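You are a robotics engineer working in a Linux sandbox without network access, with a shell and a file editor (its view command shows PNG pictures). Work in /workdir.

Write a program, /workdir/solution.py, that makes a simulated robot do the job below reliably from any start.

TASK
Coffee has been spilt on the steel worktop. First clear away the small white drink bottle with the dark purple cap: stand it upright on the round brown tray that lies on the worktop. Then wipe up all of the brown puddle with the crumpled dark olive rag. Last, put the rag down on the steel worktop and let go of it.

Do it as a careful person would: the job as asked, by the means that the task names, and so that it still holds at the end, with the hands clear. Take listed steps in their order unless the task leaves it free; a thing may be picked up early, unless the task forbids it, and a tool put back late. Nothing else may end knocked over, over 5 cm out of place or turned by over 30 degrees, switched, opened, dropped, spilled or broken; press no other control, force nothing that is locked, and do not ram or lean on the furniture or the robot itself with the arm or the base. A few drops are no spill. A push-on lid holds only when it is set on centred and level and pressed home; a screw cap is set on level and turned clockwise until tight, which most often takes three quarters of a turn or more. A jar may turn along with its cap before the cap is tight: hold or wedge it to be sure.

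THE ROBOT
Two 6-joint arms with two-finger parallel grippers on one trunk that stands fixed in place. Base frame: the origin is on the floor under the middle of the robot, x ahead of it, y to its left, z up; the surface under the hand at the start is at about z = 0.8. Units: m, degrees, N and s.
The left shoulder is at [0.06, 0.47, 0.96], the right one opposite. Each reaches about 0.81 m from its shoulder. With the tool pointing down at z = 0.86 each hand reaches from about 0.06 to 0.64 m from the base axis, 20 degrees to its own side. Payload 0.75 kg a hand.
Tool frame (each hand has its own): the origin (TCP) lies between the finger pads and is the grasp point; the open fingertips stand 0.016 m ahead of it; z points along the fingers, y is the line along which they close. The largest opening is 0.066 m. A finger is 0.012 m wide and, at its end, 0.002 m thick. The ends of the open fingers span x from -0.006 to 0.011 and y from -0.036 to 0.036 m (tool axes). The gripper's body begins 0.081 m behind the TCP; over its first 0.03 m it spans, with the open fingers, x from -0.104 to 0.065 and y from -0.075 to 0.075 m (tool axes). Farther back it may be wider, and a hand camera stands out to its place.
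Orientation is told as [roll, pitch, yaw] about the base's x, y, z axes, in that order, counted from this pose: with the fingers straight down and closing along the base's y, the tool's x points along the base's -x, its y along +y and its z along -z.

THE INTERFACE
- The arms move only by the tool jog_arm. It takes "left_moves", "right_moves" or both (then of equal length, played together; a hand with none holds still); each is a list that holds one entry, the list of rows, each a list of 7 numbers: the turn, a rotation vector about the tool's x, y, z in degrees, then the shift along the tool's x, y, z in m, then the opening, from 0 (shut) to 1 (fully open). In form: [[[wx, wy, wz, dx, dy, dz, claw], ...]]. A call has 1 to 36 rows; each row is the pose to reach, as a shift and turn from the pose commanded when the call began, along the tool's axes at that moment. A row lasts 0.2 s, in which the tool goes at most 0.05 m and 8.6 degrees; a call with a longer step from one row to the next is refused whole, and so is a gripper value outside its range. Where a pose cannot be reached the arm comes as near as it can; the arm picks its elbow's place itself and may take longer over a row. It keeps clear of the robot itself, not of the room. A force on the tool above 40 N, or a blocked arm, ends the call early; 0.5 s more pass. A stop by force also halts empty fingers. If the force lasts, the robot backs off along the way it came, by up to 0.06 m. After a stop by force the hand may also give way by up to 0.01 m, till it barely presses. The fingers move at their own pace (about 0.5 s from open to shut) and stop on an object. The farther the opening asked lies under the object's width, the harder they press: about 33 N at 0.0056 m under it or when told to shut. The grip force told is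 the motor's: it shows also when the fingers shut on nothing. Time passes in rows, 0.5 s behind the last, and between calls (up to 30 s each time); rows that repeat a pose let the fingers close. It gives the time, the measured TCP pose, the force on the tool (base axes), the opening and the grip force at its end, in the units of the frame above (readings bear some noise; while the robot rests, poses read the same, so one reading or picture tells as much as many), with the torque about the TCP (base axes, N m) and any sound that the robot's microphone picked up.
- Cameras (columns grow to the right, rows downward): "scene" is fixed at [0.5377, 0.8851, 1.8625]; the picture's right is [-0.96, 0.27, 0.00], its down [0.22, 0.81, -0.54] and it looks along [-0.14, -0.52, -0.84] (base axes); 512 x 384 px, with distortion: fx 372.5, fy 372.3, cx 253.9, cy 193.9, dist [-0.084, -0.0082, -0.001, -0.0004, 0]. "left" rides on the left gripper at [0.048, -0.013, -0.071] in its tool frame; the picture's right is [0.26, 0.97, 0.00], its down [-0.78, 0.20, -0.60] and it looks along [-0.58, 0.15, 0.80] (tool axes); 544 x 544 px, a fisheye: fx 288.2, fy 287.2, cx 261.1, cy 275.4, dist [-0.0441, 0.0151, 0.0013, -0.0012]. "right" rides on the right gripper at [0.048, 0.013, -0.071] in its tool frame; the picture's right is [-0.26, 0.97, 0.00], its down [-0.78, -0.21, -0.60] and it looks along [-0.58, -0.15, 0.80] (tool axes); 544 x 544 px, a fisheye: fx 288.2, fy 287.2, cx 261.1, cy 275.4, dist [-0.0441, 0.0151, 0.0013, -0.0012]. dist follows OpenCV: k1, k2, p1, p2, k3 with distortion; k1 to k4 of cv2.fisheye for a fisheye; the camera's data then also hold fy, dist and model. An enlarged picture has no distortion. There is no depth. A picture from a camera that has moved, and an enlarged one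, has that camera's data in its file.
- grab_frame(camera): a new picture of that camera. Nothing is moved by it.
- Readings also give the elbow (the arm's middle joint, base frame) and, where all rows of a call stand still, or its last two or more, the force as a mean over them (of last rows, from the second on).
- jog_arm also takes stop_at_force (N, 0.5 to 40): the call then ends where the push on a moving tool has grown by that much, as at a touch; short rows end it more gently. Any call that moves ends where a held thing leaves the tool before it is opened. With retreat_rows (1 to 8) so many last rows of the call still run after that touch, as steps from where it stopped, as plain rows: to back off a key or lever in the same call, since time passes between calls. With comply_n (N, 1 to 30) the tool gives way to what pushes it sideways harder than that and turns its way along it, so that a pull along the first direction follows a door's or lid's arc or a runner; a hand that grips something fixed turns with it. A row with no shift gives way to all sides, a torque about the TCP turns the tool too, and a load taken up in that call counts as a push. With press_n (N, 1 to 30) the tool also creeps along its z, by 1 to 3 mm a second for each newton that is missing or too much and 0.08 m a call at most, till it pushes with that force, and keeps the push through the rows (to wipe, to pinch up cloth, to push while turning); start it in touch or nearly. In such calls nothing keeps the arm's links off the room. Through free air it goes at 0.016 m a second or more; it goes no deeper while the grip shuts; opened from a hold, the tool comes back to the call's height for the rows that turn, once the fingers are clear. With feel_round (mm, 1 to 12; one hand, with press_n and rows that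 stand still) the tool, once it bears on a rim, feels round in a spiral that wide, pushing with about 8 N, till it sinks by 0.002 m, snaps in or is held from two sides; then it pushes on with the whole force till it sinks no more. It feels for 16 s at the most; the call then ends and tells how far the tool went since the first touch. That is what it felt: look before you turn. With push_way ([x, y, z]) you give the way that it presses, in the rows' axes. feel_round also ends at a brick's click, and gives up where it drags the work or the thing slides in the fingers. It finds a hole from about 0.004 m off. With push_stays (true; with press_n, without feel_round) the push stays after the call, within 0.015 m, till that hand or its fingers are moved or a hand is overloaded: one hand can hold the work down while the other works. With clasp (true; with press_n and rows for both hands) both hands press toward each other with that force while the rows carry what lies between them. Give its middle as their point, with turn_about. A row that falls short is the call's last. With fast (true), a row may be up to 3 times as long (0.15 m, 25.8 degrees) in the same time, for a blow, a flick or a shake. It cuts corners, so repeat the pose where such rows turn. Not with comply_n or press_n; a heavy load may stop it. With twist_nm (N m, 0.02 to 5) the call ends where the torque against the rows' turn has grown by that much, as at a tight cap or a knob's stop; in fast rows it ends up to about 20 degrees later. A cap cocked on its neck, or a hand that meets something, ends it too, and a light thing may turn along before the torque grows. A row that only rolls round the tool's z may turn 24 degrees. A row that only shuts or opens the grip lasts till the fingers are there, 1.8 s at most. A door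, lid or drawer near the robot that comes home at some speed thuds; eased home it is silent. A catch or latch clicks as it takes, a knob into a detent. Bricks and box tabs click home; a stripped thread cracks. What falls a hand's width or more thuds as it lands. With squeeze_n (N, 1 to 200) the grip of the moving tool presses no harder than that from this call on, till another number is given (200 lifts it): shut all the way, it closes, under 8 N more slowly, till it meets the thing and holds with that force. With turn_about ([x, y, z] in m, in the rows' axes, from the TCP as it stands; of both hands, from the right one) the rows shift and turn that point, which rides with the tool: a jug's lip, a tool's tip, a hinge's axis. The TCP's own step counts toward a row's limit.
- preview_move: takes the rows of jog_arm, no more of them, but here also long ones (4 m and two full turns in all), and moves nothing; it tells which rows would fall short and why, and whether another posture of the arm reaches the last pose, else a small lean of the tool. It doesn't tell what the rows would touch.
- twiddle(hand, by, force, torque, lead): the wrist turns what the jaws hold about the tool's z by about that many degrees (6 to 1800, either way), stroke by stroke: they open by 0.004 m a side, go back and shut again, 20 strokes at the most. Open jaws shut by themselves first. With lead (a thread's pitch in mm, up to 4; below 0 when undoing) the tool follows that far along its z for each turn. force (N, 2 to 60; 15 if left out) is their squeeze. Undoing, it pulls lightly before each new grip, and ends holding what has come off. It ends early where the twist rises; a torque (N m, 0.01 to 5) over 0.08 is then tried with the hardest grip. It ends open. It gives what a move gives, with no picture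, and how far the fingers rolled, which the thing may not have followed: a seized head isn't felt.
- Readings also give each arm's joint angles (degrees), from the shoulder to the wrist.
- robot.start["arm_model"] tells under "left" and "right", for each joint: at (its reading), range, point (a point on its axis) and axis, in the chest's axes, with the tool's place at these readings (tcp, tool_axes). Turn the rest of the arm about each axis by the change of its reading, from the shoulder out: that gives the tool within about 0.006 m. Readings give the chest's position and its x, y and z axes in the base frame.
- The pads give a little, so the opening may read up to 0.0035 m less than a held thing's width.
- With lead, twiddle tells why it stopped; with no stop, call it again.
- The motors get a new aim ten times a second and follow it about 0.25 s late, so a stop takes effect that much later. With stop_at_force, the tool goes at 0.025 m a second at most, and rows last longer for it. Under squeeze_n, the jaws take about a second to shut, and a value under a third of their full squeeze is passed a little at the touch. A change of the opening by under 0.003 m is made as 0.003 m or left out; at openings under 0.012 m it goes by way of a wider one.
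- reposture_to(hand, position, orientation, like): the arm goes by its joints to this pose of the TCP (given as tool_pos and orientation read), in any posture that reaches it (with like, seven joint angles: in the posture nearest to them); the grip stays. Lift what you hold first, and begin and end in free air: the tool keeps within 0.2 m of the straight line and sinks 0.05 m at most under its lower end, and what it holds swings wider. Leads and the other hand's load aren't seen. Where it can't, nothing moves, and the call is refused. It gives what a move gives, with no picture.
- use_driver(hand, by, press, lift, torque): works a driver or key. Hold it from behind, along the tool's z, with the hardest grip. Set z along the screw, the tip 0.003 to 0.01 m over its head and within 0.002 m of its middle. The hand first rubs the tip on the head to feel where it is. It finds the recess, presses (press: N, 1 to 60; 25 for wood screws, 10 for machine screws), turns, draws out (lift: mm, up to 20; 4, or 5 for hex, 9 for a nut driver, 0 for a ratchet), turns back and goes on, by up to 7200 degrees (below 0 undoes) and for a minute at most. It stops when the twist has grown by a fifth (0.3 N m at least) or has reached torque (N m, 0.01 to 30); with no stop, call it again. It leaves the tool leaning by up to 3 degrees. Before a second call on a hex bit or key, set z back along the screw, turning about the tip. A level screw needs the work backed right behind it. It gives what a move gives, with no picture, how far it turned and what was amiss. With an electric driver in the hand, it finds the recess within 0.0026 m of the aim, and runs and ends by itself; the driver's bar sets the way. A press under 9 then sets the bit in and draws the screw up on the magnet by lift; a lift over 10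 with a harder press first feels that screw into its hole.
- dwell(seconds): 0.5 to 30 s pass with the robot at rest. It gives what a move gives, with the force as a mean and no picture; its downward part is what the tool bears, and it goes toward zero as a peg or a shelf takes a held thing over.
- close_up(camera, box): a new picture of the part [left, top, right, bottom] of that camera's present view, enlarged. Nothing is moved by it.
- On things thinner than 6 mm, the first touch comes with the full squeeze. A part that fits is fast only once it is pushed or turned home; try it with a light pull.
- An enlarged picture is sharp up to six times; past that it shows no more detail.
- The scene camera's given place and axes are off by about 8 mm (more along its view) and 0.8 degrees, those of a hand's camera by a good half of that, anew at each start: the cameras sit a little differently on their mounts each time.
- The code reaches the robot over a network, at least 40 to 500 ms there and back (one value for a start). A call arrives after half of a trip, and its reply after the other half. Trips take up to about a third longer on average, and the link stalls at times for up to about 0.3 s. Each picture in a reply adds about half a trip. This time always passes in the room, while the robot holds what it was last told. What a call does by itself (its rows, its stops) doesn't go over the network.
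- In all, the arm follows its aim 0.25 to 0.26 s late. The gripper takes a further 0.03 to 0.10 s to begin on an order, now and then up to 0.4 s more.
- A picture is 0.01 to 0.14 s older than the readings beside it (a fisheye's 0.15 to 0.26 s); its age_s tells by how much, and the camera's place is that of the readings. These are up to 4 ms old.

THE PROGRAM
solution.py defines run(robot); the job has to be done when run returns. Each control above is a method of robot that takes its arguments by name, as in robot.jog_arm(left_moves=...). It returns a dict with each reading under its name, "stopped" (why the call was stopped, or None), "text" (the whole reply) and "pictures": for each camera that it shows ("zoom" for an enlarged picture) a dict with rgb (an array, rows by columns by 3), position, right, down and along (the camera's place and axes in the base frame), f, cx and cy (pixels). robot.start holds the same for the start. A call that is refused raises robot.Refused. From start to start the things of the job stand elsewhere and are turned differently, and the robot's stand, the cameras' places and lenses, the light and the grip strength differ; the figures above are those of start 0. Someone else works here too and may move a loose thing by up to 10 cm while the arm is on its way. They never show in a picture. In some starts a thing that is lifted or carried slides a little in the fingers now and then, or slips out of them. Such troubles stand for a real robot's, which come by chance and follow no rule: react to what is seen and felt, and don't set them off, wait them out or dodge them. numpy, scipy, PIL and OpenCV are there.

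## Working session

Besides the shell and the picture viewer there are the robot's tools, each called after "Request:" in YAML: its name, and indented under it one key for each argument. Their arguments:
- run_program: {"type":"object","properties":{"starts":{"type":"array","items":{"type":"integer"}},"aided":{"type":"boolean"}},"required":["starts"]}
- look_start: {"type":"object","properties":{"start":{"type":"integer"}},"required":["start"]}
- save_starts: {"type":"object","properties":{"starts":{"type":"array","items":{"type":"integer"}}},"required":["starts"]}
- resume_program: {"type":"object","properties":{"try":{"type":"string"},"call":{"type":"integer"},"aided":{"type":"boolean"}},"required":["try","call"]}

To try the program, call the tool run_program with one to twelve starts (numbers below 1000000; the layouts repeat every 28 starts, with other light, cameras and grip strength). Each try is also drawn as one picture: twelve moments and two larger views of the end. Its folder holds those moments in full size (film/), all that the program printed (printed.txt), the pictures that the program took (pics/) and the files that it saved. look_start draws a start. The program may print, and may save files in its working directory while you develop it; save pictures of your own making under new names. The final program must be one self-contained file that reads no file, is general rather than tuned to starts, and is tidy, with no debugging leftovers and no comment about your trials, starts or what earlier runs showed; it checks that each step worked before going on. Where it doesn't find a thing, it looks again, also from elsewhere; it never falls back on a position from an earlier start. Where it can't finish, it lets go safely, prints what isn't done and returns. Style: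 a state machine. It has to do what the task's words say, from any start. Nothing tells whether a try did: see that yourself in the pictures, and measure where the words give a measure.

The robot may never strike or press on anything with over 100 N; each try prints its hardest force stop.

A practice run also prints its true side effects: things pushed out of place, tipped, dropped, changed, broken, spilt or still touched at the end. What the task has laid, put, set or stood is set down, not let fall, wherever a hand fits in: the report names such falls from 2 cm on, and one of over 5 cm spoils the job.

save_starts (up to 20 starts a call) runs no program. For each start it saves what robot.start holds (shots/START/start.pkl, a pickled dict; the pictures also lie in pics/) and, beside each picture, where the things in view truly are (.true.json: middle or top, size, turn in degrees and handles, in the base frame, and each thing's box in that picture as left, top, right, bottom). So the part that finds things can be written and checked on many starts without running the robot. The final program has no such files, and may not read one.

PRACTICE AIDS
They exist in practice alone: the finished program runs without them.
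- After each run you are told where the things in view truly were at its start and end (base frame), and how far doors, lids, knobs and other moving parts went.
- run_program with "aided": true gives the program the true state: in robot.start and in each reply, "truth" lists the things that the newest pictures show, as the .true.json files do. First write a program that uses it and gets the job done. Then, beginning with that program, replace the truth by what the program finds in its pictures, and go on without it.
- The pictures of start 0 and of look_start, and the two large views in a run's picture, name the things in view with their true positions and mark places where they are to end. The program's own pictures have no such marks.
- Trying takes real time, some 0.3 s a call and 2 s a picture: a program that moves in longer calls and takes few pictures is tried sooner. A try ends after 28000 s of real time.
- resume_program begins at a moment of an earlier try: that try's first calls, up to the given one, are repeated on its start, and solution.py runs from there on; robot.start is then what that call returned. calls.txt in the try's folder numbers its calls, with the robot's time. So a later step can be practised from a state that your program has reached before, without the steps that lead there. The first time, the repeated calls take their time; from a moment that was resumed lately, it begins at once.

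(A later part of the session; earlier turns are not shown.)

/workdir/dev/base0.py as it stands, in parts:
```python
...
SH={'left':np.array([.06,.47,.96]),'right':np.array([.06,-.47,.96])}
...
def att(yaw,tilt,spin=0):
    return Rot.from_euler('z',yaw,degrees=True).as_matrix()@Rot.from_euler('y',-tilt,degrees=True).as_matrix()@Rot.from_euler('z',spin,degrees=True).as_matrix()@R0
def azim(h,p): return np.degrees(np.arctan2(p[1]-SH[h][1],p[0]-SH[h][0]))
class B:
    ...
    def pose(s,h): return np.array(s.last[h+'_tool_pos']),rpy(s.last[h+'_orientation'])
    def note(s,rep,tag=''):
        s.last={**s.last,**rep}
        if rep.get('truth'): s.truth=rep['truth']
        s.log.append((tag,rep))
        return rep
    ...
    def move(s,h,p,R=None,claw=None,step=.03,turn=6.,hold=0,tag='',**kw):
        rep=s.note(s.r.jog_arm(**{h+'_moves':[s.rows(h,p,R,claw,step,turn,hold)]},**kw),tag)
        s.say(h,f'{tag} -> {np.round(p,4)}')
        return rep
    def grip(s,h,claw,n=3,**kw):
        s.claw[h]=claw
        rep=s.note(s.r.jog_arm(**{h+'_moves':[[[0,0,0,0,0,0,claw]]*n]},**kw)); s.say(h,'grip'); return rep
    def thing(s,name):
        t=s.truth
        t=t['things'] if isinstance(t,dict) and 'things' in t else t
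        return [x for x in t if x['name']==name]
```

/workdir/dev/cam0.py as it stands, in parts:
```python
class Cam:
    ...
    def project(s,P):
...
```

View /workdir/tmp/a.png

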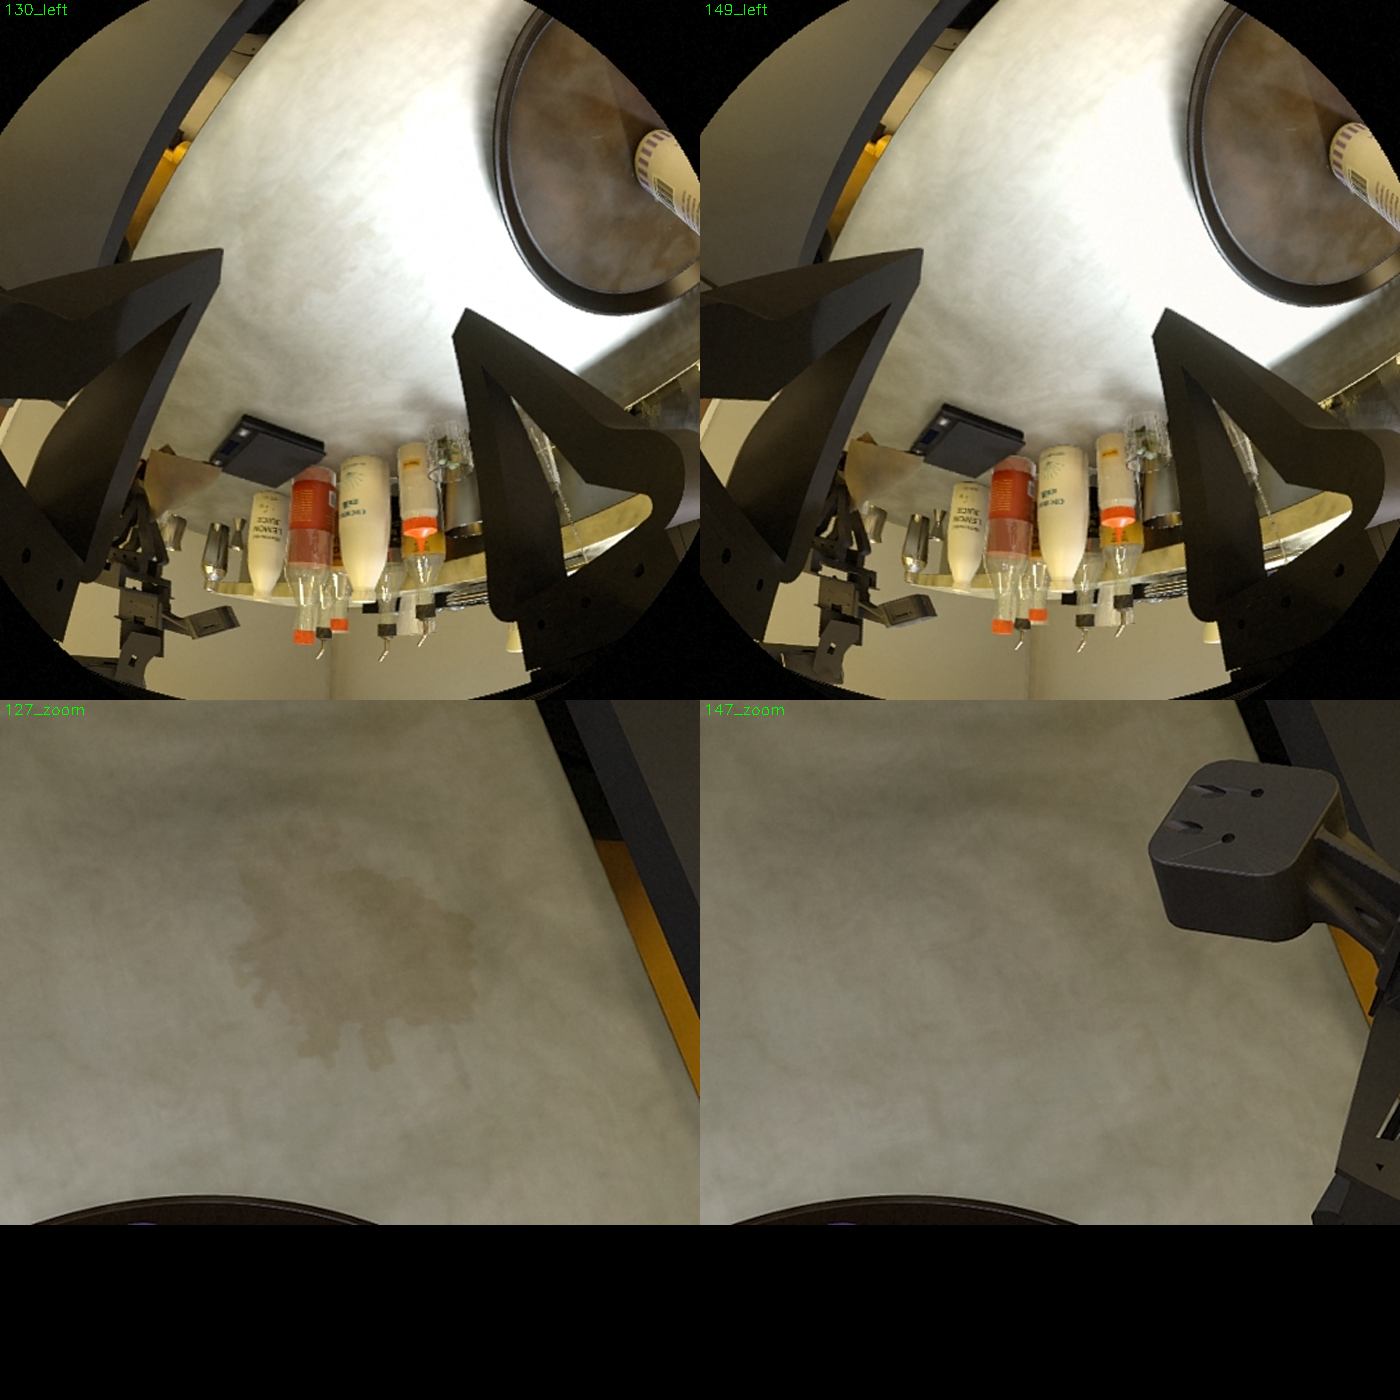

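```bash
cd /workdir; cat > dev/st1.py <<'E'
import numpy as np,cv2,pickle,json
exec(open('dev/cam0.py').read())
tiles=[];tiles2=[]
for i in range(40):
    s=pickle.load(open(f'shots/{i}/start.pkl','rb'))
    for c,T in (('scene',tiles),('right',tiles2)):
        t=json.load(open(f'shots/{i}/pics/000_{c}.true.json'))['things']
        b=[x for x in t if 'yog' in x['name']]
        if not b: continue
        cam=Cam(s['pictures'][c]); p=np.array([*b[0]['centre'][:2],0.98])
        uv=cam.project(p); r=int(2.5*0.02*cam.f[0]/np.linalg.norm(p-cam.pos))+4
        if uv[0]<0: continue
        im=cv2.getRectSubPix(cam.rgb,(2*r,2*r),tuple(uv))
        f=np.log(cv2.GaussianBlur(im.astype(np.float32),(0,0),0.8)+8)
        bg=f[...,2]-f[...,1]; rg=f[...,0]-f[...,1]
        v=lambda a:cv2.applyColorMap(np.clip((a+0.5)*200,0,255).astype(np.uint8),cv2.COLORMAP_JET)
        T.append(np.vstack([cv2.resize(x,(94,94)) for x in (im[...,::-1],v(bg),v(rg))]))
def grid(T):
    T=T+[np.zeros_like(T[0])]*(40-len(T)); return np.vstack([np.hstack(T[:20]),np.hstack(T[20:])])
cv2.imwrite('tmp/a.png',np.vstack([grid(tiles),grid(tiles2)]))
E
python3 dev/st1.py
```

```text
(no output)
```

View /workdir/tmp/a.png

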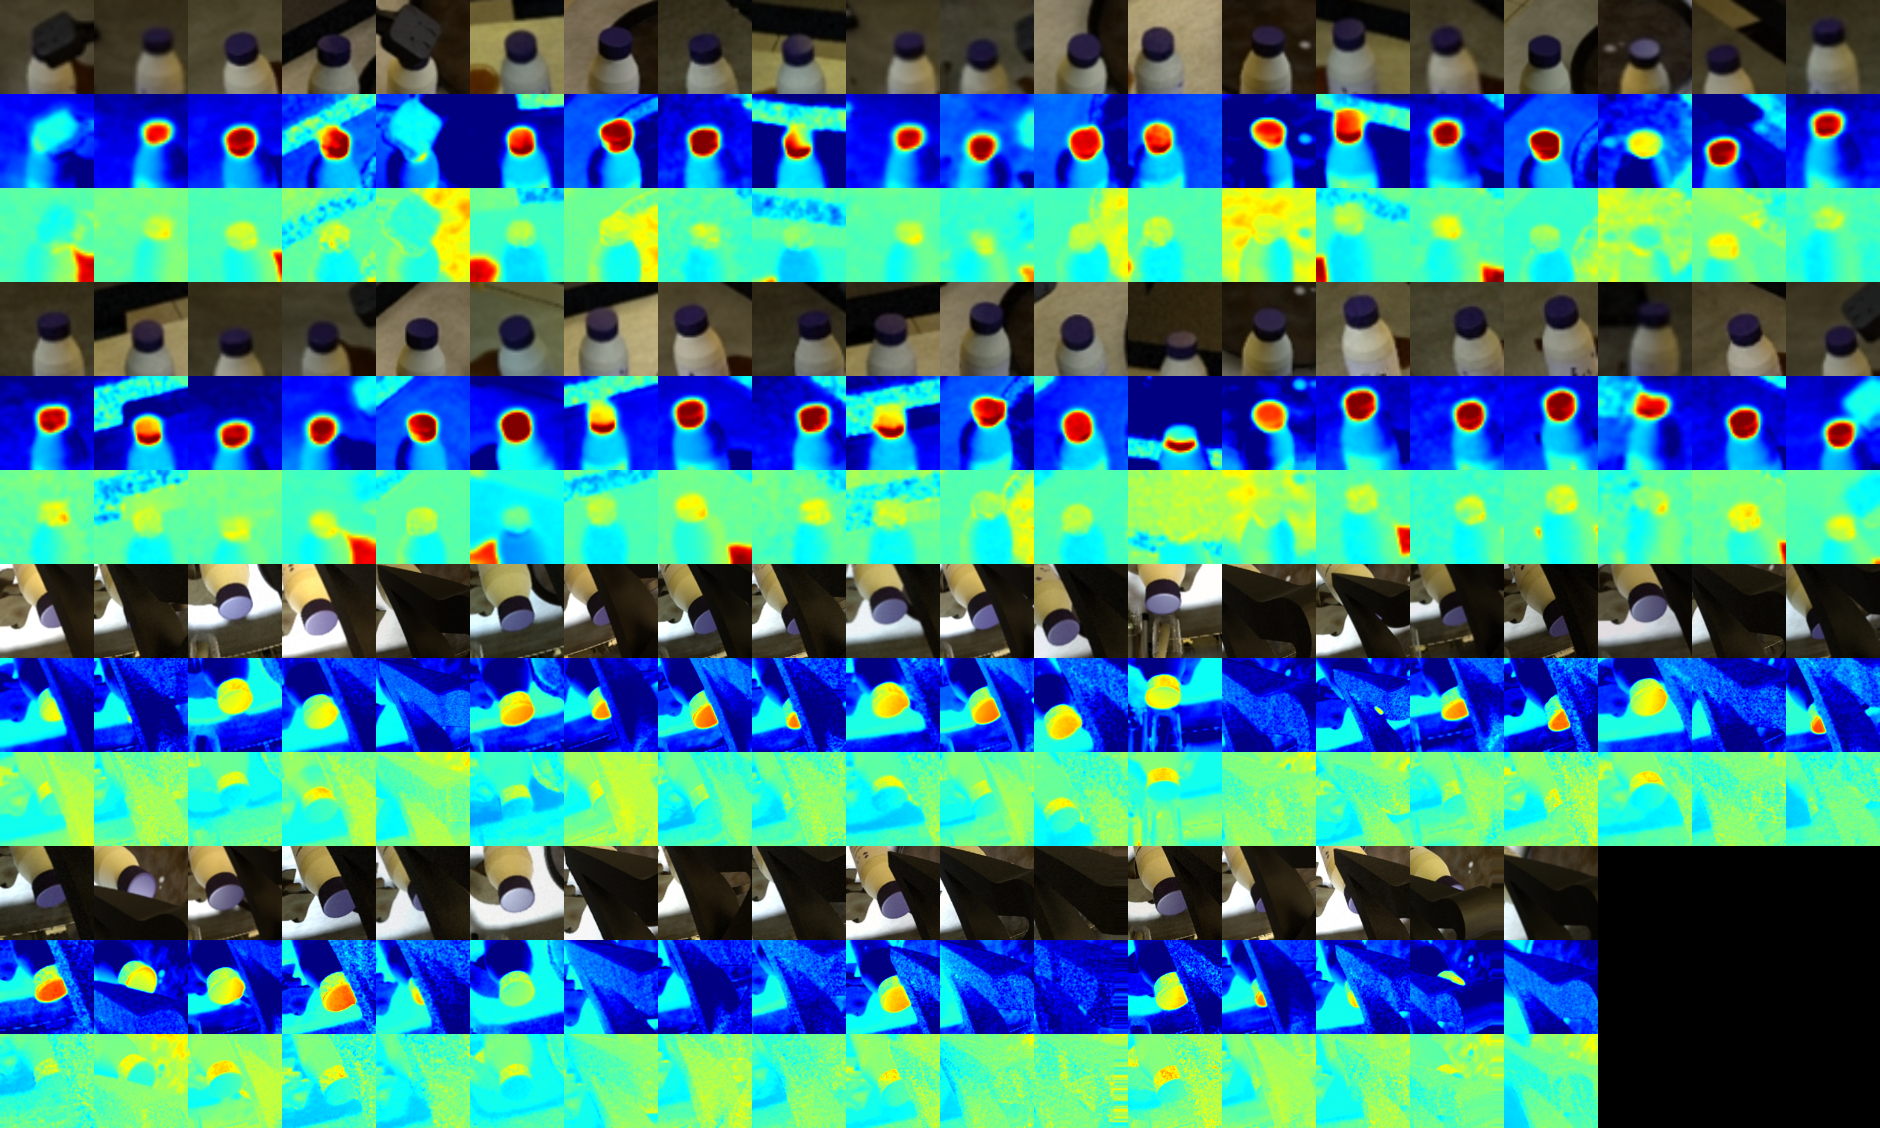

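```bash
cd /workdir; cat > dev/e6.py <<'E'
def tilt_for(h,p,lo):
    for t in range(lo,90,5):
        w=np.array(p)-0.2*att(azim(h,p),t)[:,2]
        if np.linalg.norm(w-SH[h])<0.585: return t
    return 85
def run(robot):
    b=B(robot); info=[]
    def look(c,tag):
        rep=b.note(robot.grab_frame(camera=c),'look')
        info.append((tag,c,rep['pictures'][c],rep['truth'],{k:v for k,v in b.last.items() if k not in('pictures','truth','text')}))
        print('   truth',tag,[(x['name'][:4],x['centre'],x.get('tilt')) for x in rep['truth'] if x['name'][:4] in('yogh','serv','wipi')])
    def go(h,p,R,tol=0.004,**kw):
        for k in range(3):
            b.move(h,p,R,**kw)
            if np.linalg.norm(b.pose(h)[0]-p)<tol: break
    def capat():
        c=np.array(b.thing('yoghurt drink bottle')[0]['centre']); c[2]=0.982; return c
    try:
        b.move('right',[0.27,-0.45,1.08],att(5,0))
        b.move('left',[0.28,0.14,1.10],att(-50,25))
        look('scene','survey'); look('left','survey')
        h='left'
        for d in (0.13,0.05,0.0):
            cap=capat(); R=att(azim(h,cap),tilt_for(h,cap+[0,0,0.045],40))
            go(h,cap-d*R[:,2],R,tol=0.02 if d>0.1 else 0.004); look(h,f'cap{d}')
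        if np.linalg.norm(capat()-cap)>0.01: print('MOVED LATE'); return
        b.grip(h,0,3)
        p,R=b.pose(h); zg=p[2]
        go(h,p+[0,0,0.047],R,step=0.015); look(h,'lifted')
        tray=np.array(b.thing('serving tray')[0]['centre'])
        tgt=np.array([tray[0],tray[1],zg+0.047])
        R=Rot.from_euler('z',azim(h,tgt)-azim(h,cap),degrees=True).as_matrix()@R
        b.move(h,tgt,R,step=0.015,turn=3); look(h,'carried'); look('scene','carried')
        if b.last['left_opening']<0.02: print('LOST'); return
        b.move(h,[*tgt[:2],zg+0.012],R,step=0.008)
        for k in range(12):
            z=b.pose(h)[0][2]
            b.move(h,b.pose(h)[0]-[0,0,0.006])
            if z-b.pose(h)[0][2]<0.0015 and z<zg+0.02: break
        b.grip(h,1,2)
        p,R=b.pose(h)
        b.move(h,p-0.12*R[:,2]); look(h,'placed')
        b.move(h,[0.27,0.45,1.10],att(-5,0))
        h='right'
        b.move(h,[0.33,-0.22,1.03],att(43,10)); look(h,'area'); look('scene','area')
        for d in (0.17,0.07):
            g=np.array(b.thing('wiping rag')[0]['centre']); R=att(azim(h,g),tilt_for(h,g,15))
            b.move(h,g-d*R[:,2],R); look(h,f'rag{d}')
    finally:
        pickle.dump(info,open('info.pkl','wb'))
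E
cat dev/base0.py dev/cam0.py dev/e6.py > solution.py
```

```text
(no output)
```

Request:
run_program:
  starts: [1,5,7,10,12,13,15,16,17,21,24,27]
  aided: true

```text
start 1: the program ran to its end; ended at 38 s after 34 calls; force stops 0; side effects: none; picture: runs/008_start1/film.png
truly, at the start (base frame, m): yoghurt drink bottle middle [0.442, -0.053, 0.893], turned 101.0 degrees; serving tray middle [0.53, 0.18, 0.812], turned -90.0 degrees; wiping rag middle [0.578, -0.125, 0.814], its own corners [[0.513, -0.073, 0.802], [0.602, -0.043, 0.802], [0.583, -0.035, 0.804], [0.509, -0.235, 0.811]], 31% lying open; steel worktop top [0.55, 0.2, 0.8], turned -90.0 degrees; bottle cap middle [0.442, -0.053, 0.98], turned 101.0 degrees; bottle cap middle [0.736, -0.303, 0.949], turned -110.0 degrees; ribbed glass middle [0.723, -0.233, 0.836], turned -90.0 degrees
truly, at the end (base frame, m): yoghurt drink bottle middle [0.529, 0.176, 0.898], turned 123.0 degrees; serving tray middle [0.53, 0.18, 0.812], turned -90.0 degrees; wiping rag middle [0.578, -0.125, 0.814], its own corners [[0.513, -0.073, 0.802], [0.602, -0.043, 0.802], [0.583, -0.035, 0.804], [0.509, -0.235, 0.811]], 31% lying open; steel worktop top [0.55, 0.2, 0.8], turned -90.0 degrees; ribbed glass middle [0.723, -0.233, 0.836], turned -90.0 degrees; steel muddler middle [0.769, -0.204, 0.883], turned -90.0 degrees; bar spoon middle [0.786, -0.175, 0.959], turned 132.0 degrees; squeeze bottle middle [0.736, -0.303, 0.869], turned -110.0 degrees; bottle cap middle [0.736, -0.303, 0.949], turned -110.0 degrees; mixing glass middle [0.816, -0.148, 0.858], turned -90.0 degrees; bar spoon middle [0.822, -0.106, 0.958], turned -8.0 degrees; long muddler middle [0.822, -0.179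, 0.977], turned -90.0 degrees; shaker tin middle [0.812, -0.261, 0.869], turned -90.0 degrees; scale power key middle [0.49, -0.412, 0.823], slid to -0.0 (shut 0.0, open 0.002); coconut milk bottle middle [0.714, -0.396, 0.919], turned -98.0 degrees; coffee syrup bottle middle [0.807, -0.351, 0.935], turned -120.0 degrees
truly, parts that move: scale power key slides from 0 (shut) to 2 (open) mm: -0 at the start, -0 to -0 on the way, -0 at the end; scale tare key slides from 0 (shut) to 2 (open) mm: -0 at the start, -0 to -0 on the way, -0 at the end
pi', [0.578, -0.125, 0.814], None)]
 -> [0.53   0.18   1.0301] t 19.4 [0.5314, 0.1762, 1.0165] [-0.9, -39.0, -30.7] F [19.5, -13.1, -0.2] op 0.0384 28.9 stop None
   truth carried [('yogh', [0.525, 0.175, 0.928], 1), ('serv', [0.53, 0.18, 0.812], 0), ('wipi', [0.578, -0.125, 0.814], None)]
   truth carried [('yogh', [0.525, 0.175, 0.928], 1), ('serv', [0.53, 0.18, 0.812], 0), ('wipi', [0.578, -0.125, 0.814], None)]
 -> [0.53   0.18   0.9951] t 21.1 [0.5301, 0.18, 0.9971] [-0.2, -40.3, -30.8] F [19.2, -10.7, -2.2] op 0.0384 28.6 stop None
 -> [0.5301 0.18   0.9911] t 21.9 [0.5302, 0.1799, 0.9949] [-0.3, -40.8, -30.8] F [15.6, -10.7, -1.0] op 0.0384 29.1 stop None
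 -> [0.5302 0.1799 0.9889] t 22.8 [0.53, 0.1801, 0.9926] [-0.3, -41.1, -30.8] F [12.8, -8.6, 0.6] op 0.0384 29.0 stop None
 -> [0.53   0.1801 0.9866] t 23.6 [0.5297, 0.1801, 0.9896] [-0.3, -41.4, -30.9] F [12.0, -7.0, 0.6] op 0.0384 28.5 stop None
 -> [0.5297 0.1801 0.9836] t 24.5 [0.5299, 0.1806, 0.9873] [-0.1, -41.8, -30.9] F [9.3, -4.9, 1.6] op 0.0382 28.8 stop None
 -> [0.5299 0.1806 0.9813] t 25.3 [0.531, 0.1803, 0.987] [0.2, -42.6, -31.2] F [9.6, -6.6, 4.4] op 0.0382 28.9 stop None
grip t 26.6 [0.5309, 0.1804, 0.9863] [0.2, -42.6, -31.2] F [8.5, -6.8, 3.9] op 0.066 0.0 stop None
 -> [0.4612 0.2221 1.0746] t 28.0 [0.4646, 0.223, 1.069] [0.2, -42.4, -31.0] F [13.5, -8.8, 3.3] op 0.066 0.0 stop None
   truth placed [('yogh', [0.529, 0.176, 0.898], 0), ('serv', [0.53, 0.18, 0.812], 0), ('wipi', [0.578, -0.125, 0.814], None)]
 -> [0.27 0.45 1.1 ] t 31.1 [0.268, 0.4487, 1.1038] [-0.9, -0.7, -5.1] F [11.3, -2.1, 7.6] op 0.066 0.0 stop None
 -> [ 0.33 -0.22  1.03] t 33.6 [0.3264, -0.2243, 1.0308] [-0.6, -9.6, 42.5] F [-8.5, -9.6, -3.9] op 0.066 0.1 stop None
   truth area [('yogh', [0.529, 0.176, 0.898], 0), ('serv', [0.53, 0.18, 0.812], 0), ('wipi', [0.578, -0.125, 0.814], None)]
   truth area [('yogh', [0.529, 0.176, 0.898], 0), ('serv', [0.53, 0.18, 0.812], 0), ('wipi', [0.578, -0.125, 0.814], None)]
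 -> [ 0.5414 -0.1494  0.9782] t 36.3 [0.5411, -0.1426, 0.9782] [0.0, -14.8, 34.7] F [-21.4, -14.7, -6.5] op 0.066 0.1 stop None
   truth rag0.17 [('yogh', [0.529, 0.176, 0.898], 0), ('serv', [0.53, 0.18, 0.812], 0), ('wipi', [0.578, -0.125, 0.814], None)]
 -> [ 0.5629 -0.135   0.8816] t 38.0 [0.566, -0.1338, 0.8865] [0.2, -15.6, 33.4] F [2.4, 2.0, 5.2] op 0.066 0.0 stop None
   truth rag0.07 [('yogh', [0.529, 0.176, 0.898], 0), ('serv', [0.53, 0.18, 0.812], 0), ('wipi', [0.578, -0.125, 0.814], None)]

start 5: the program ran to its end; ended at 48 s after 37 calls; force stops 0; side effects: none; picture: runs/008_start5/film.png
truly, at the start (base frame, m): yoghurt drink bottle middle [0.45, -0.052, 0.893], turned 164.0 degrees; serving tray middle [0.53, 0.18, 0.812], turned -90.0 degrees; wiping rag middle [0.578, -0.125, 0.814], its own corners [[0.513, -0.073, 0.802], [0.602, -0.043, 0.802], [0.583, -0.035, 0.804], [0.509, -0.235, 0.811]], 31% lying open; steel worktop top [0.55, 0.2, 0.8], turned -90.0 degrees; bottle cap middle [0.45, -0.052, 0.98], turned 164.0 degrees
truly, at the end (base frame, m): yoghurt drink bottle middle [0.538, 0.178, 0.898], turned -175.0 degrees; serving tray middle [0.53, 0.18, 0.812], turned -90.0 degrees; wiping rag middle [0.578, -0.125, 0.814], its own corners [[0.513, -0.073, 0.802], [0.602, -0.043, 0.802], [0.583, -0.035, 0.804], [0.509, -0.235, 0.811]], 31% lying open; steel worktop top [0.55, 0.2, 0.8], turned -90.0 degrees; mint sprig middle [0.723, -0.233, 0.837], turned -90.0 degrees; ribbed glass middle [0.723, -0.233, 0.836], turned -90.0 degrees; steel muddler middle [0.769, -0.204, 0.883], turned -90.0 degrees; bar spoon middle [0.786, -0.175, 0.959], turned 132.0 degrees; squeeze bottle middle [0.736, -0.303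, 0.869], turned -110.0 degrees; bottle cap middle [0.736, -0.303, 0.949], turned -110.0 degrees; mixing glass middle [0.816, -0.148, 0.858], turned -90.0 degrees; bar spoon middle [0.822, -0.106, 0.958], turned -8.0 degrees; long muddler middle [0.822, -0.179, 0.977], turned -90.0 degrees; shaker tin middle [0.812, -0.261, 0.869], turned -90.0 degrees; scale power key middle [0.49, -0.412, 0.823], slid to -0.0 (shut 0.0, open 0.002); coconut milk bottle middle [0.714, -0.396, 0.919], turned -98.0 degrees
truly, parts that move: scale power key slides from 0 (shut) to 2 (open) mm: -0 at the start, -0 to -0 on the way, -0 at the end; scale tare key slides from 0 (shut) to 2 (open) mm: -0 at the start, -0 to -0 on the way, -0 at the end
.6, -0.9] op 0.0388 21.1 stop None
   truth carried [('yogh', [0.531, 0.179, 0.933], 3), ('serv', [0.53, 0.18, 0.812], 0), ('wipi', [0.578, -0.125, 0.814], None)]
   truth carried [('yogh', [0.531, 0.179, 0.933], 3), ('serv', [0.53, 0.18, 0.812], 0), ('wipi', [0.578, -0.125, 0.814], None)]
 -> [0.53   0.18   0.9939] t 26.3 [0.5302, 0.1814, 1.0035] [0.1, -40.7, -31.9] F [12.9, -7.5, 1.2] op 0.0388 21.0 stop None
 -> [0.5302 0.1814 0.9975] t 27.3 [0.5305, 0.1812, 1.0013] [0.1, -41.3, -31.8] F [9.1, -5.4, 0.8] op 0.0388 20.3 stop None
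 -> [0.5305 0.1812 0.9953] t 28.3 [0.5297, 0.1813, 0.9975] [0.0, -41.5, -31.7] F [7.0, -4.7, 1.9] op 0.0388 21.1 stop None
 -> [0.5297 0.1813 0.9915] t 29.4 [0.5295, 0.1817, 0.9946] [-0.1, -41.9, -31.7] F [5.7, -4.0, 1.7] op 0.0388 21.2 stop None
 -> [0.5295 0.1817 0.9886] t 30.4 [0.5295, 0.1818, 0.9921] [-0.1, -42.2, -31.7] F [3.1, -1.8, 2.8] op 0.0388 20.4 stop None
 -> [0.5295 0.1818 0.9861] t 31.4 [0.5296, 0.1809, 0.9887] [0.2, -42.5, -31.8] F [2.1, -1.1, 4.1] op 0.0388 21.2 stop None
 -> [0.5296 0.1809 0.9827] t 32.4 [0.5308, 0.1798, 0.9884] [0.2, -43.4, -31.8] F [5.7, -3.6, 9.3] op 0.0388 20.9 stop None
grip t 33.8 [0.5294, 0.1805, 0.9855] [0.1, -43.2, -31.6] F [2.1, -2.4, 6.0] op 0.0657 0.1 stop None
 -> [0.4593 0.2234 1.073 ] t 35.4 [0.465, 0.2209, 1.0614] [0.1, -42.3, -31.7] F [12.5, -6.4, 2.3] op 0.0657 0.1 stop None
   truth placed [('yogh', [0.538, 0.178, 0.898], 0), ('serv', [0.53, 0.18, 0.812], 0), ('wipi', [0.578, -0.125, 0.814], None)]
 -> [0.27 0.45 1.1 ] t 38.9 [0.2674, 0.4511, 1.1018] [-0.7, -0.3, -4.9] F [5.2, -0.6, -2.6] op 0.0657 0.1 stop None
 -> [ 0.33 -0.22  1.03] t 41.5 [0.3281, -0.2231, 1.0289] [-0.2, -9.3, 42.8] F [-8.4, -8.6, -4.7] op 0.0659 0.1 stop None
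   truth area [('yogh', [0.538, 0.178, 0.898], 0), ('serv', [0.53, 0.18, 0.812], 0), ('wipi', [0.578, -0.125, 0.814], None)]
   truth area [('yogh', [0.538, 0.178, 0.898], 0), ('serv', [0.53, 0.18, 0.812], 0), ('wipi', [0.578, -0.125, 0.814], None)]
 -> [ 0.5414 -0.1494  0.9782] t 44.8 [0.5437, -0.1453, 0.9832] [0.1, -15.1, 34.4] F [-20.8, -13.1, -7.3] op 0.0659 0.0 stop None
   truth rag0.17 [('yogh', [0.538, 0.178, 0.898], 0), ('serv', [0.53, 0.18, 0.812], 0), ('wipi', [0.578, -0.125, 0.814], None)]
 -> [ 0.5629 -0.135   0.8816] t 46.9 [0.5618, -0.1348, 0.8872] [0.3, -15.4, 33.2] F [4.5, 3.6, 5.4] op 0.0659 0.0 stop None
   truth rag0.07 [('yogh', [0.538, 0.178, 0.898], 0), ('serv', [0.53, 0.18, 0.812], 0), ('wipi', [0.578, -0.125, 0.814], None)]

start 7: the program ran to its end; ended at 41 s after 36 calls; force stops 0; side effects: none; picture: runs/008_start7/film.png
truly, at the start (base frame, m): yoghurt drink bottle middle [0.414, -0.075, 0.893], turned 85.0 degrees; serving tray middle [0.48, 0.18, 0.812], turned -90.0 degrees; wiping rag middle [0.528, -0.125, 0.814], its own corners [[0.463, -0.073, 0.802], [0.552, -0.043, 0.802], [0.533, -0.035, 0.804], [0.459, -0.235, 0.811]], 31% lying open; steel worktop top [0.5, 0.2, 0.8], turned -90.0 degrees; bottle cap middle [0.414, -0.075, 0.98], turned 85.0 degrees; scale power key middle [0.44, -0.412, 0.823], slid to -0.0 (shut 0.0, open 0.002); bottle cap middle [0.686, -0.303, 0.949], turned -110.0 degrees; mint sprig middle [0.673, -0.233, 0.837], turned -90.0 degrees; ribbed glass middle [0.673, -0.233, 0.836], turned -90.0 degrees; bar spoon middle [0.736, -0.175, 0.959], turned 132.0 degrees; bottle cap middle [0.664, -0.396, 1.034], turned -98.0 degrees; steel muddler middle [0.719, -0.204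, 0.883], turned -90.0 degrees; squeeze bottle middle [0.686, -0.303, 0.869], turned -110.0 degrees; bar scale middle [0.506, -0.472, 0.815], turned -82.0 degrees; coconut milk bottle middle [0.664, -0.396, 0.919], turned -98.0 degrees
truly, at the end (base frame, m): yoghurt drink bottle middle [0.482, 0.18, 0.898], turned 107.0 degrees; serving tray middle [0.48, 0.18, 0.812], turned -90.0 degrees; wiping rag middle [0.528, -0.125, 0.814], its own corners [[0.463, -0.073, 0.802], [0.552, -0.043, 0.802], [0.533, -0.035, 0.804], [0.459, -0.235, 0.811]], 31% lying open; steel worktop top [0.5, 0.2, 0.8], turned -90.0 degrees; mint sprig middle [0.673, -0.233, 0.837], turned -90.0 degrees; ribbed glass middle [0.673, -0.233, 0.836], turned -90.0 degrees; steel muddler middle [0.719, -0.204, 0.883], turned -90.0 degrees; bar spoon middle [0.736, -0.175, 0.959], turned 132.0 degrees; squeeze bottle middle [0.686, -0.303, 0.869], turned -110.0 degrees; bottle cap middle [0.686, -0.303, 0.949], turned -110.0 degrees; mixing glass middle [0.766, -0.148, 0.858], turned -90.0 degrees; bar spoon middle [0.772, -0.106, 0.958], turned -8.0 degrees; long muddler middle [0.772, -0.179, 0.977], turned -90.0 degrees; shaker tin middle [0.762, -0.261, 0.869], turned -90.0 degrees; scale power key middle [0.44, -0.412, 0.823], slid to -0.0 (shut 0.0, open 0.002); coconut milk bottle middle [0.664, -0.396, 0.919], turned -98.0 degrees
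truly, parts that move: scale power key slides from 0 (shut) to 2 (open) mm: -0 at the start, -0 to -0 on the way, -0 at the end; scale tare key slides from 0 (shut) to 2 (open) mm: -0 at the start, -0 to -0 on the way, -0 at the end
.6, -2.2] op 0.0378 32.7 stop None
   truth carried [('yogh', [0.476, 0.182, 0.928], 2), ('serv', [0.48, 0.18, 0.812], 0), ('wipi', [0.528, -0.125, 0.814], None)]
   truth carried [('yogh', [0.476, 0.182, 0.928], 2), ('serv', [0.48, 0.18, 0.812], 0), ('wipi', [0.528, -0.125, 0.814], None)]
 -> [0.48  0.18  0.994] t 22.7 [0.4813, 0.182, 1.002] [-0.6, -40.9, -34.1] F [11.8, -5.6, -1.1] op 0.0378 32.5 stop None
 -> [0.4813 0.182  0.996 ] t 23.6 [0.4806, 0.1817, 0.9989] [-0.6, -41.3, -34.1] F [9.4, -5.0, 0.2] op 0.0378 33.3 stop None
 -> [0.4806 0.1817 0.9929] t 24.5 [0.4803, 0.1812, 0.997] [-0.6, -41.8, -34.1] F [5.6, -4.2, 0.8] op 0.0378 33.3 stop None
 -> [0.4803 0.1812 0.991 ] t 25.4 [0.4802, 0.1813, 0.9947] [-0.6, -42.1, -34.1] F [3.2, -3.1, 2.9] op 0.0378 33.3 stop None
 -> [0.4802 0.1813 0.9887] t 26.3 [0.4809, 0.1811, 0.9914] [-0.6, -42.5, -34.1] F [-0.7, -1.1, 3.5] op 0.0378 33.4 stop None
 -> [0.4809 0.1811 0.9854] t 27.2 [0.4815, 0.1804, 0.9879] [-0.6, -42.8, -34.1] F [1.1, -1.3, 5.1] op 0.0378 33.0 stop None
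 -> [0.4815 0.1804 0.9819] t 28.1 [0.4824, 0.1799, 0.9876] [-0.5, -43.7, -34.2] F [3.4, -2.7, 7.5] op 0.0374 33.1 stop None
grip t 29.4 [0.4814, 0.1807, 0.9842] [-0.5, -43.3, -34.2] F [-2.0, 2.3, 3.9] op 0.0655 0.1 stop None
 -> [0.4139 0.2278 1.0715] t 30.9 [0.4176, 0.2233, 1.0598] [-0.5, -42.1, -34.3] F [11.0, -6.8, 1.2] op 0.0655 0.1 stop None
   truth placed [('yogh', [0.482, 0.18, 0.898], 0), ('serv', [0.48, 0.18, 0.812], 0), ('wipi', [0.528, -0.125, 0.814], None)]
 -> [0.27 0.45 1.1 ] t 33.8 [0.2676, 0.4521, 1.0968] [-1.0, -0.3, -4.9] F [2.6, -1.1, -7.5] op 0.0655 0.1 stop None
 -> [ 0.33 -0.22  1.03] t 36.3 [0.3256, -0.2229, 1.0301] [-0.4, -9.8, 42.9] F [-8.7, -7.6, -4.3] op 0.0659 0.1 stop None
   truth area [('yogh', [0.482, 0.18, 0.898], 0), ('serv', [0.48, 0.18, 0.812], 0), ('wipi', [0.528, -0.125, 0.814], None)]
   truth area [('yogh', [0.482, 0.18, 0.898], 0), ('serv', [0.48, 0.18, 0.812], 0), ('wipi', [0.528, -0.125, 0.814], None)]
 -> [ 0.4926 -0.1511  0.9782] t 39.0 [0.4935, -0.1471, 0.9806] [-0.1, -14.7, 37.1] F [-17.0, -11.8, -6.3] op 0.0659 0.0 stop None
   truth rag0.17 [('yogh', [0.482, 0.18, 0.898], 0), ('serv', [0.48, 0.18, 0.812], 0), ('wipi', [0.528, -0.125, 0.814], None)]
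 -> [ 0.5134 -0.1358  0.8816] t 40.8 [0.5185, -0.1335, 0.8854] [0.1, -15.7, 36.5] F [3.2, 2.5, 5.5] op 0.0659 0.1 stop None
   truth rag0.07 [('yogh', [0.482, 0.18, 0.898], 0), ('serv', [0.48, 0.18, 0.812], 0), ('wipi', [0.528, -0.125, 0.814], None)]

start 10: the program ran to its end; ended at 36 s after 34 calls; force stops 0; side effects: none; picture: runs/008_start10/film.png
truly, at the start (base frame, m): yoghurt drink bottle middle [0.414, -0.082, 0.893], turned 84.0 degrees; serving tray middle [0.459, 0.157, 0.812], turned -90.0 degrees; wiping rag middle [0.528, -0.125, 0.814], its own corners [[0.463, -0.073, 0.802], [0.552, -0.043, 0.802], [0.533, -0.035, 0.804], [0.459, -0.235, 0.811]], 31% lying open; steel worktop top [0.5, 0.2, 0.8], turned -90.0 degrees; bottle cap middle [0.414, -0.082, 0.98], turned 84.0 degrees; scale power key middle [0.44, -0.412, 0.823], slid to -0.0 (shut 0.0, open 0.002); bottle cap middle [0.686, -0.303, 0.949], turned -110.0 degrees; mint sprig middle [0.673, -0.233, 0.837], turned -90.0 degrees; ribbed glass middle [0.673, -0.233, 0.836], turned -90.0 degrees; bar spoon middle [0.736, -0.175, 0.959], turned 132.0 degrees; bottle cap middle [0.664, -0.396, 1.034], turned -98.0 degrees; steel muddler middle [0.719, -0.204, 0.883], turned -90.0 degrees; squeeze bottle middle [0.686, -0.303, 0.869], turned -110.0 degrees; bar scale middle [0.506, -0.472, 0.815], turned -82.0 degrees; coconut milk bottle middle [0.664, -0.396, 0.919], turned -98.0 degrees
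truly, at the end (base frame, m): yoghurt drink bottle middle [0.464, 0.154, 0.898], turned 103.0 degrees; serving tray middle [0.459, 0.157, 0.812], turned -90.0 degrees; wiping rag middle [0.528, -0.125, 0.814], its own corners [[0.463, -0.073, 0.802], [0.552, -0.043, 0.802], [0.533, -0.035, 0.804], [0.459, -0.235, 0.811]], 31% lying open; steel worktop top [0.5, 0.2, 0.8], turned -90.0 degrees; mint sprig middle [0.673, -0.233, 0.837], turned -90.0 degrees; ribbed glass middle [0.673, -0.233, 0.836], turned -90.0 degrees; steel muddler middle [0.719, -0.204, 0.883], turned -90.0 degrees; bar spoon middle [0.736, -0.175, 0.959], turned 132.0 degrees; squeeze bottle middle [0.686, -0.303, 0.869], turned -110.0 degrees; bottle cap middle [0.686, -0.303, 0.949], turned -110.0 degrees; mixing glass middle [0.766, -0.148, 0.858], turned -90.0 degrees; bar spoon middle [0.772, -0.106, 0.958], turned -8.0 degrees; long muddler middle [0.772, -0.179, 0.977], turned -90.0 degrees; shaker tin middle [0.762, -0.261, 0.869], turned -90.0 degrees; scale power key middle [0.44, -0.412, 0.823], slid to -0.0 (shut 0.0, open 0.002); coconut milk bottle middle [0.664, -0.396, 0.919], turned -98.0 degrees
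truly, parts that move: scale power key slides from 0 (shut) to 2 (open) mm: -0 at the start, -0 to -0 on the way, -0 at the end; scale tare key slides from 0 (shut) to 2 (open) mm: -0 at the start, -0 to -0 on the way, -0 at the end
25, 0.814], None)]
 -> [0.459  0.157  1.0292] t 18.1 [0.4598, 0.1543, 1.0152] [-0.8, -38.6, -37.5] F [15.5, -13.0, -1.3] op 0.0385 27.8 stop None
   truth carried [('yogh', [0.455, 0.154, 0.926], 1), ('serv', [0.459, 0.157, 0.812], 0), ('wipi', [0.528, -0.125, 0.814], None)]
   truth carried [('yogh', [0.455, 0.154, 0.926], 1), ('serv', [0.459, 0.157, 0.812], 0), ('wipi', [0.528, -0.125, 0.814], None)]
 -> [0.459  0.157  0.9942] t 19.7 [0.4599, 0.158, 0.9986] [-0.1, -40.3, -37.9] F [13.0, -9.3, -2.1] op 0.0385 27.9 stop None
 -> [0.4599 0.158  0.9926] t 20.5 [0.4596, 0.1587, 0.9957] [0.1, -40.6, -38.0] F [10.5, -7.3, -1.0] op 0.0385 28.3 stop None
 -> [0.4596 0.1587 0.9897] t 21.3 [0.4597, 0.1586, 0.9936] [0.1, -41.1, -38.0] F [7.6, -5.9, 0.3] op 0.0385 28.4 stop None
 -> [0.4597 0.1586 0.9876] t 22.1 [0.4595, 0.1588, 0.991] [0.1, -41.5, -38.1] F [6.3, -4.0, 1.0] op 0.0385 28.2 stop None
 -> [0.4595 0.1588 0.985 ] t 22.8 [0.4593, 0.1589, 0.9886] [0.1, -41.9, -38.0] F [3.4, -0.5, 3.3] op 0.0385 28.0 stop None
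 -> [0.4593 0.1589 0.9826] t 23.6 [0.4605, 0.1581, 0.9885] [0.1, -42.7, -38.0] F [1.3, -0.5, 5.6] op 0.0385 28.1 stop None
grip t 25.6 [0.4602, 0.1579, 0.9884] [-0.1, -42.7, -37.7] F [-0.1, -1.9, 0.0] op 0.066 0.1 stop None
 -> [0.3959 0.2078 1.0766] t 27.0 [0.3989, 0.2065, 1.0652] [-0.2, -41.7, -37.5] F [11.1, -8.7, 2.1] op 0.066 0.0 stop None
   truth placed [('yogh', [0.464, 0.154, 0.898], 0), ('serv', [0.459, 0.157, 0.812], 0), ('wipi', [0.528, -0.125, 0.814], None)]
 -> [0.27 0.45 1.1 ] t 29.7 [0.2684, 0.4499, 1.0976] [-1.0, 0.0, -5.5] F [1.9, -1.8, -7.3] op 0.066 0.1 stop None
 -> [ 0.33 -0.22  1.03] t 32.1 [0.3286, -0.2258, 1.0303] [-0.2, -9.4, 42.4] F [-9.5, -8.7, -5.2] op 0.066 0.0 stop None
   truth area [('yogh', [0.464, 0.154, 0.898], 0), ('serv', [0.459, 0.157, 0.812], 0), ('wipi', [0.528, -0.125, 0.814], None)]
   truth area [('yogh', [0.464, 0.154, 0.898], 0), ('serv', [0.459, 0.157, 0.812], 0), ('wipi', [0.528, -0.125, 0.814], None)]
 -> [ 0.4926 -0.1511  0.9782] t 34.4 [0.4918, -0.1453, 0.9795] [-0.3, -15.1, 37.5] F [-15.7, -10.5, -4.7] op 0.066 0.1 stop None
   truth rag0.17 [('yogh', [0.464, 0.154, 0.898], 0), ('serv', [0.459, 0.157, 0.812], 0), ('wipi', [0.528, -0.125, 0.814], None)]
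 -> [ 0.5134 -0.1358  0.8816] t 36.0 [0.5157, -0.1318, 0.8879] [0.0, -15.7, 36.5] F [4.7, 3.0, 6.0] op 0.066 0.0 stop None
   truth rag0.07 [('yogh', [0.464, 0.154, 0.898], 0), ('serv', [0.459, 0.157, 0.812], 0), ('wipi', [0.528, -0.125, 0.814], None)]

start 12: the program ran to its end; ended at 41 s after 36 calls; force stops 0; side effects: none; picture: runs/008_start12/film.png
truly, at the start (base frame, m): yoghurt drink bottle middle [0.415, -0.061, 0.893], turned 83.0 degrees; serving tray middle [0.48, 0.23, 0.812], turned -90.0 degrees; wiping rag middle [0.528, -0.075, 0.814], its own corners [[0.463, -0.023, 0.802], [0.552, 0.007, 0.802], [0.533, 0.015, 0.804], [0.459, -0.185, 0.811]], 31% lying open; steel worktop top [0.5, 0.25, 0.8], turned -90.0 degrees; bottle cap middle [0.415, -0.061, 0.98], turned 84.0 degrees; scale power key middle [0.44, -0.362, 0.823], slid to -0.0 (shut 0.0, open 0.002)
truly, at the end (base frame, m): yoghurt drink bottle middle [0.486, 0.232, 0.898], turned 110.0 degrees; serving tray middle [0.48, 0.23, 0.812], turned -90.0 degrees; wiping rag middle [0.528, -0.075, 0.814], its own corners [[0.463, -0.023, 0.802], [0.552, 0.007, 0.802], [0.533, 0.015, 0.804], [0.459, -0.185, 0.811]], 31% lying open; steel worktop top [0.5, 0.25, 0.8], turned -90.0 degrees; mint sprig middle [0.673, -0.183, 0.837], turned -90.0 degrees; ribbed glass middle [0.673, -0.183, 0.836], turned -90.0 degrees; steel muddler middle [0.719, -0.154, 0.883], turned -90.0 degrees; bar spoon middle [0.736, -0.125, 0.959], turned 132.0 degrees; squeeze bottle middle [0.686, -0.253, 0.869], turned -110.0 degrees; bottle cap middle [0.686, -0.253, 0.949], turned -110.0 degrees; mixing glass middle [0.766, -0.098, 0.858], turned -90.0 degrees; bar spoon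 middle [0.772, -0.056, 0.958], turned -8.0 degrees; long muddler middle [0.772, -0.129, 0.977], turned -90.0 degrees; shaker tin middle [0.762, -0.211, 0.869], turned -90.0 degrees; scale power key middle [0.44, -0.362, 0.823], slid to -0.0 (shut 0.0, open 0.002); coconut milk bottle middle [0.664, -0.346, 0.919], turned -98.0 degrees
truly, parts that move: scale power key slides from 0 (shut) to 2 (open) mm: -0 at the start, -0 to -0 on the way, -0 at the end; scale tare key slides from 0 (shut) to 2 (open) mm: -0 at the start, -0 to -0 on the way, -0 at the end
, -11.3, -1.3] op 0.0387 30.8 stop None
   truth carried [('yogh', [0.481, 0.227, 0.938], 3), ('serv', [0.48, 0.23, 0.812], 0), ('wipi', [0.528, -0.075, 0.814], None)]
   truth carried [('yogh', [0.481, 0.228, 0.938], 3), ('serv', [0.48, 0.23, 0.812], 0), ('wipi', [0.528, -0.075, 0.814], None)]
 -> [0.48   0.23   0.9955] t 23.1 [0.48, 0.2337, 1.0078] [-0.1, -41.8, -29.7] F [8.8, -3.6, 1.2] op 0.0387 30.4 stop None
 -> [0.48   0.2337 1.0018] t 23.9 [0.4796, 0.2337, 1.0048] [0.0, -42.1, -29.7] F [5.5, -3.1, 2.0] op 0.0387 31.0 stop None
 -> [0.4796 0.2337 0.9988] t 24.8 [0.4797, 0.2339, 1.003] [0.0, -42.6, -29.7] F [2.1, -0.8, 4.2] op 0.0387 31.0 stop None
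 -> [0.4797 0.2339 0.997 ] t 25.6 [0.4796, 0.2338, 0.9983] [0.0, -42.8, -29.7] F [1.3, -0.7, 4.2] op 0.0387 30.9 stop None
 -> [0.4796 0.2338 0.9923] t 26.4 [0.4794, 0.2339, 0.9919] [0.0, -42.8, -29.6] F [0.3, 0.0, 4.2] op 0.0387 30.6 stop None
 -> [0.4794 0.2339 0.9859] t 27.2 [0.4799, 0.2335, 0.9893] [0.0, -43.3, -29.6] F [1.3, -1.1, 6.6] op 0.0385 30.7 stop None
 -> [0.4799 0.2335 0.9833] t 28.0 [0.4811, 0.2327, 0.9894] [-0.1, -44.2, -29.6] F [2.2, -2.0, 10.3] op 0.0385 30.7 stop None
grip t 30.1 [0.4808, 0.232, 0.9895] [-0.3, -44.3, -29.5] F [1.0, -2.5, 1.8] op 0.0655 0.1 stop None
 -> [0.4082 0.2738 1.0754] t 31.5 [0.4128, 0.2705, 1.0596] [-0.3, -42.2, -29.7] F [10.6, -7.1, 0.7] op 0.0655 0.1 stop None
   truth placed [('yogh', [0.486, 0.232, 0.898], 0), ('serv', [0.48, 0.23, 0.812], 0), ('wipi', [0.528, -0.075, 0.814], None)]
 -> [0.27 0.45 1.1 ] t 34.1 [0.2672, 0.4508, 1.0986] [-0.8, 0.0, -5.2] F [2.6, -1.5, -8.2] op 0.0655 0.1 stop None
 -> [ 0.33 -0.22  1.03] t 36.5 [0.3232, -0.2227, 1.0321] [-0.1, -9.6, 42.6] F [-8.4, -8.7, -4.0] op 0.066 0.0 stop None
   truth area [('yogh', [0.486, 0.232, 0.898], 0), ('serv', [0.48, 0.23, 0.812], 0), ('wipi', [0.528, -0.075, 0.814], None)]
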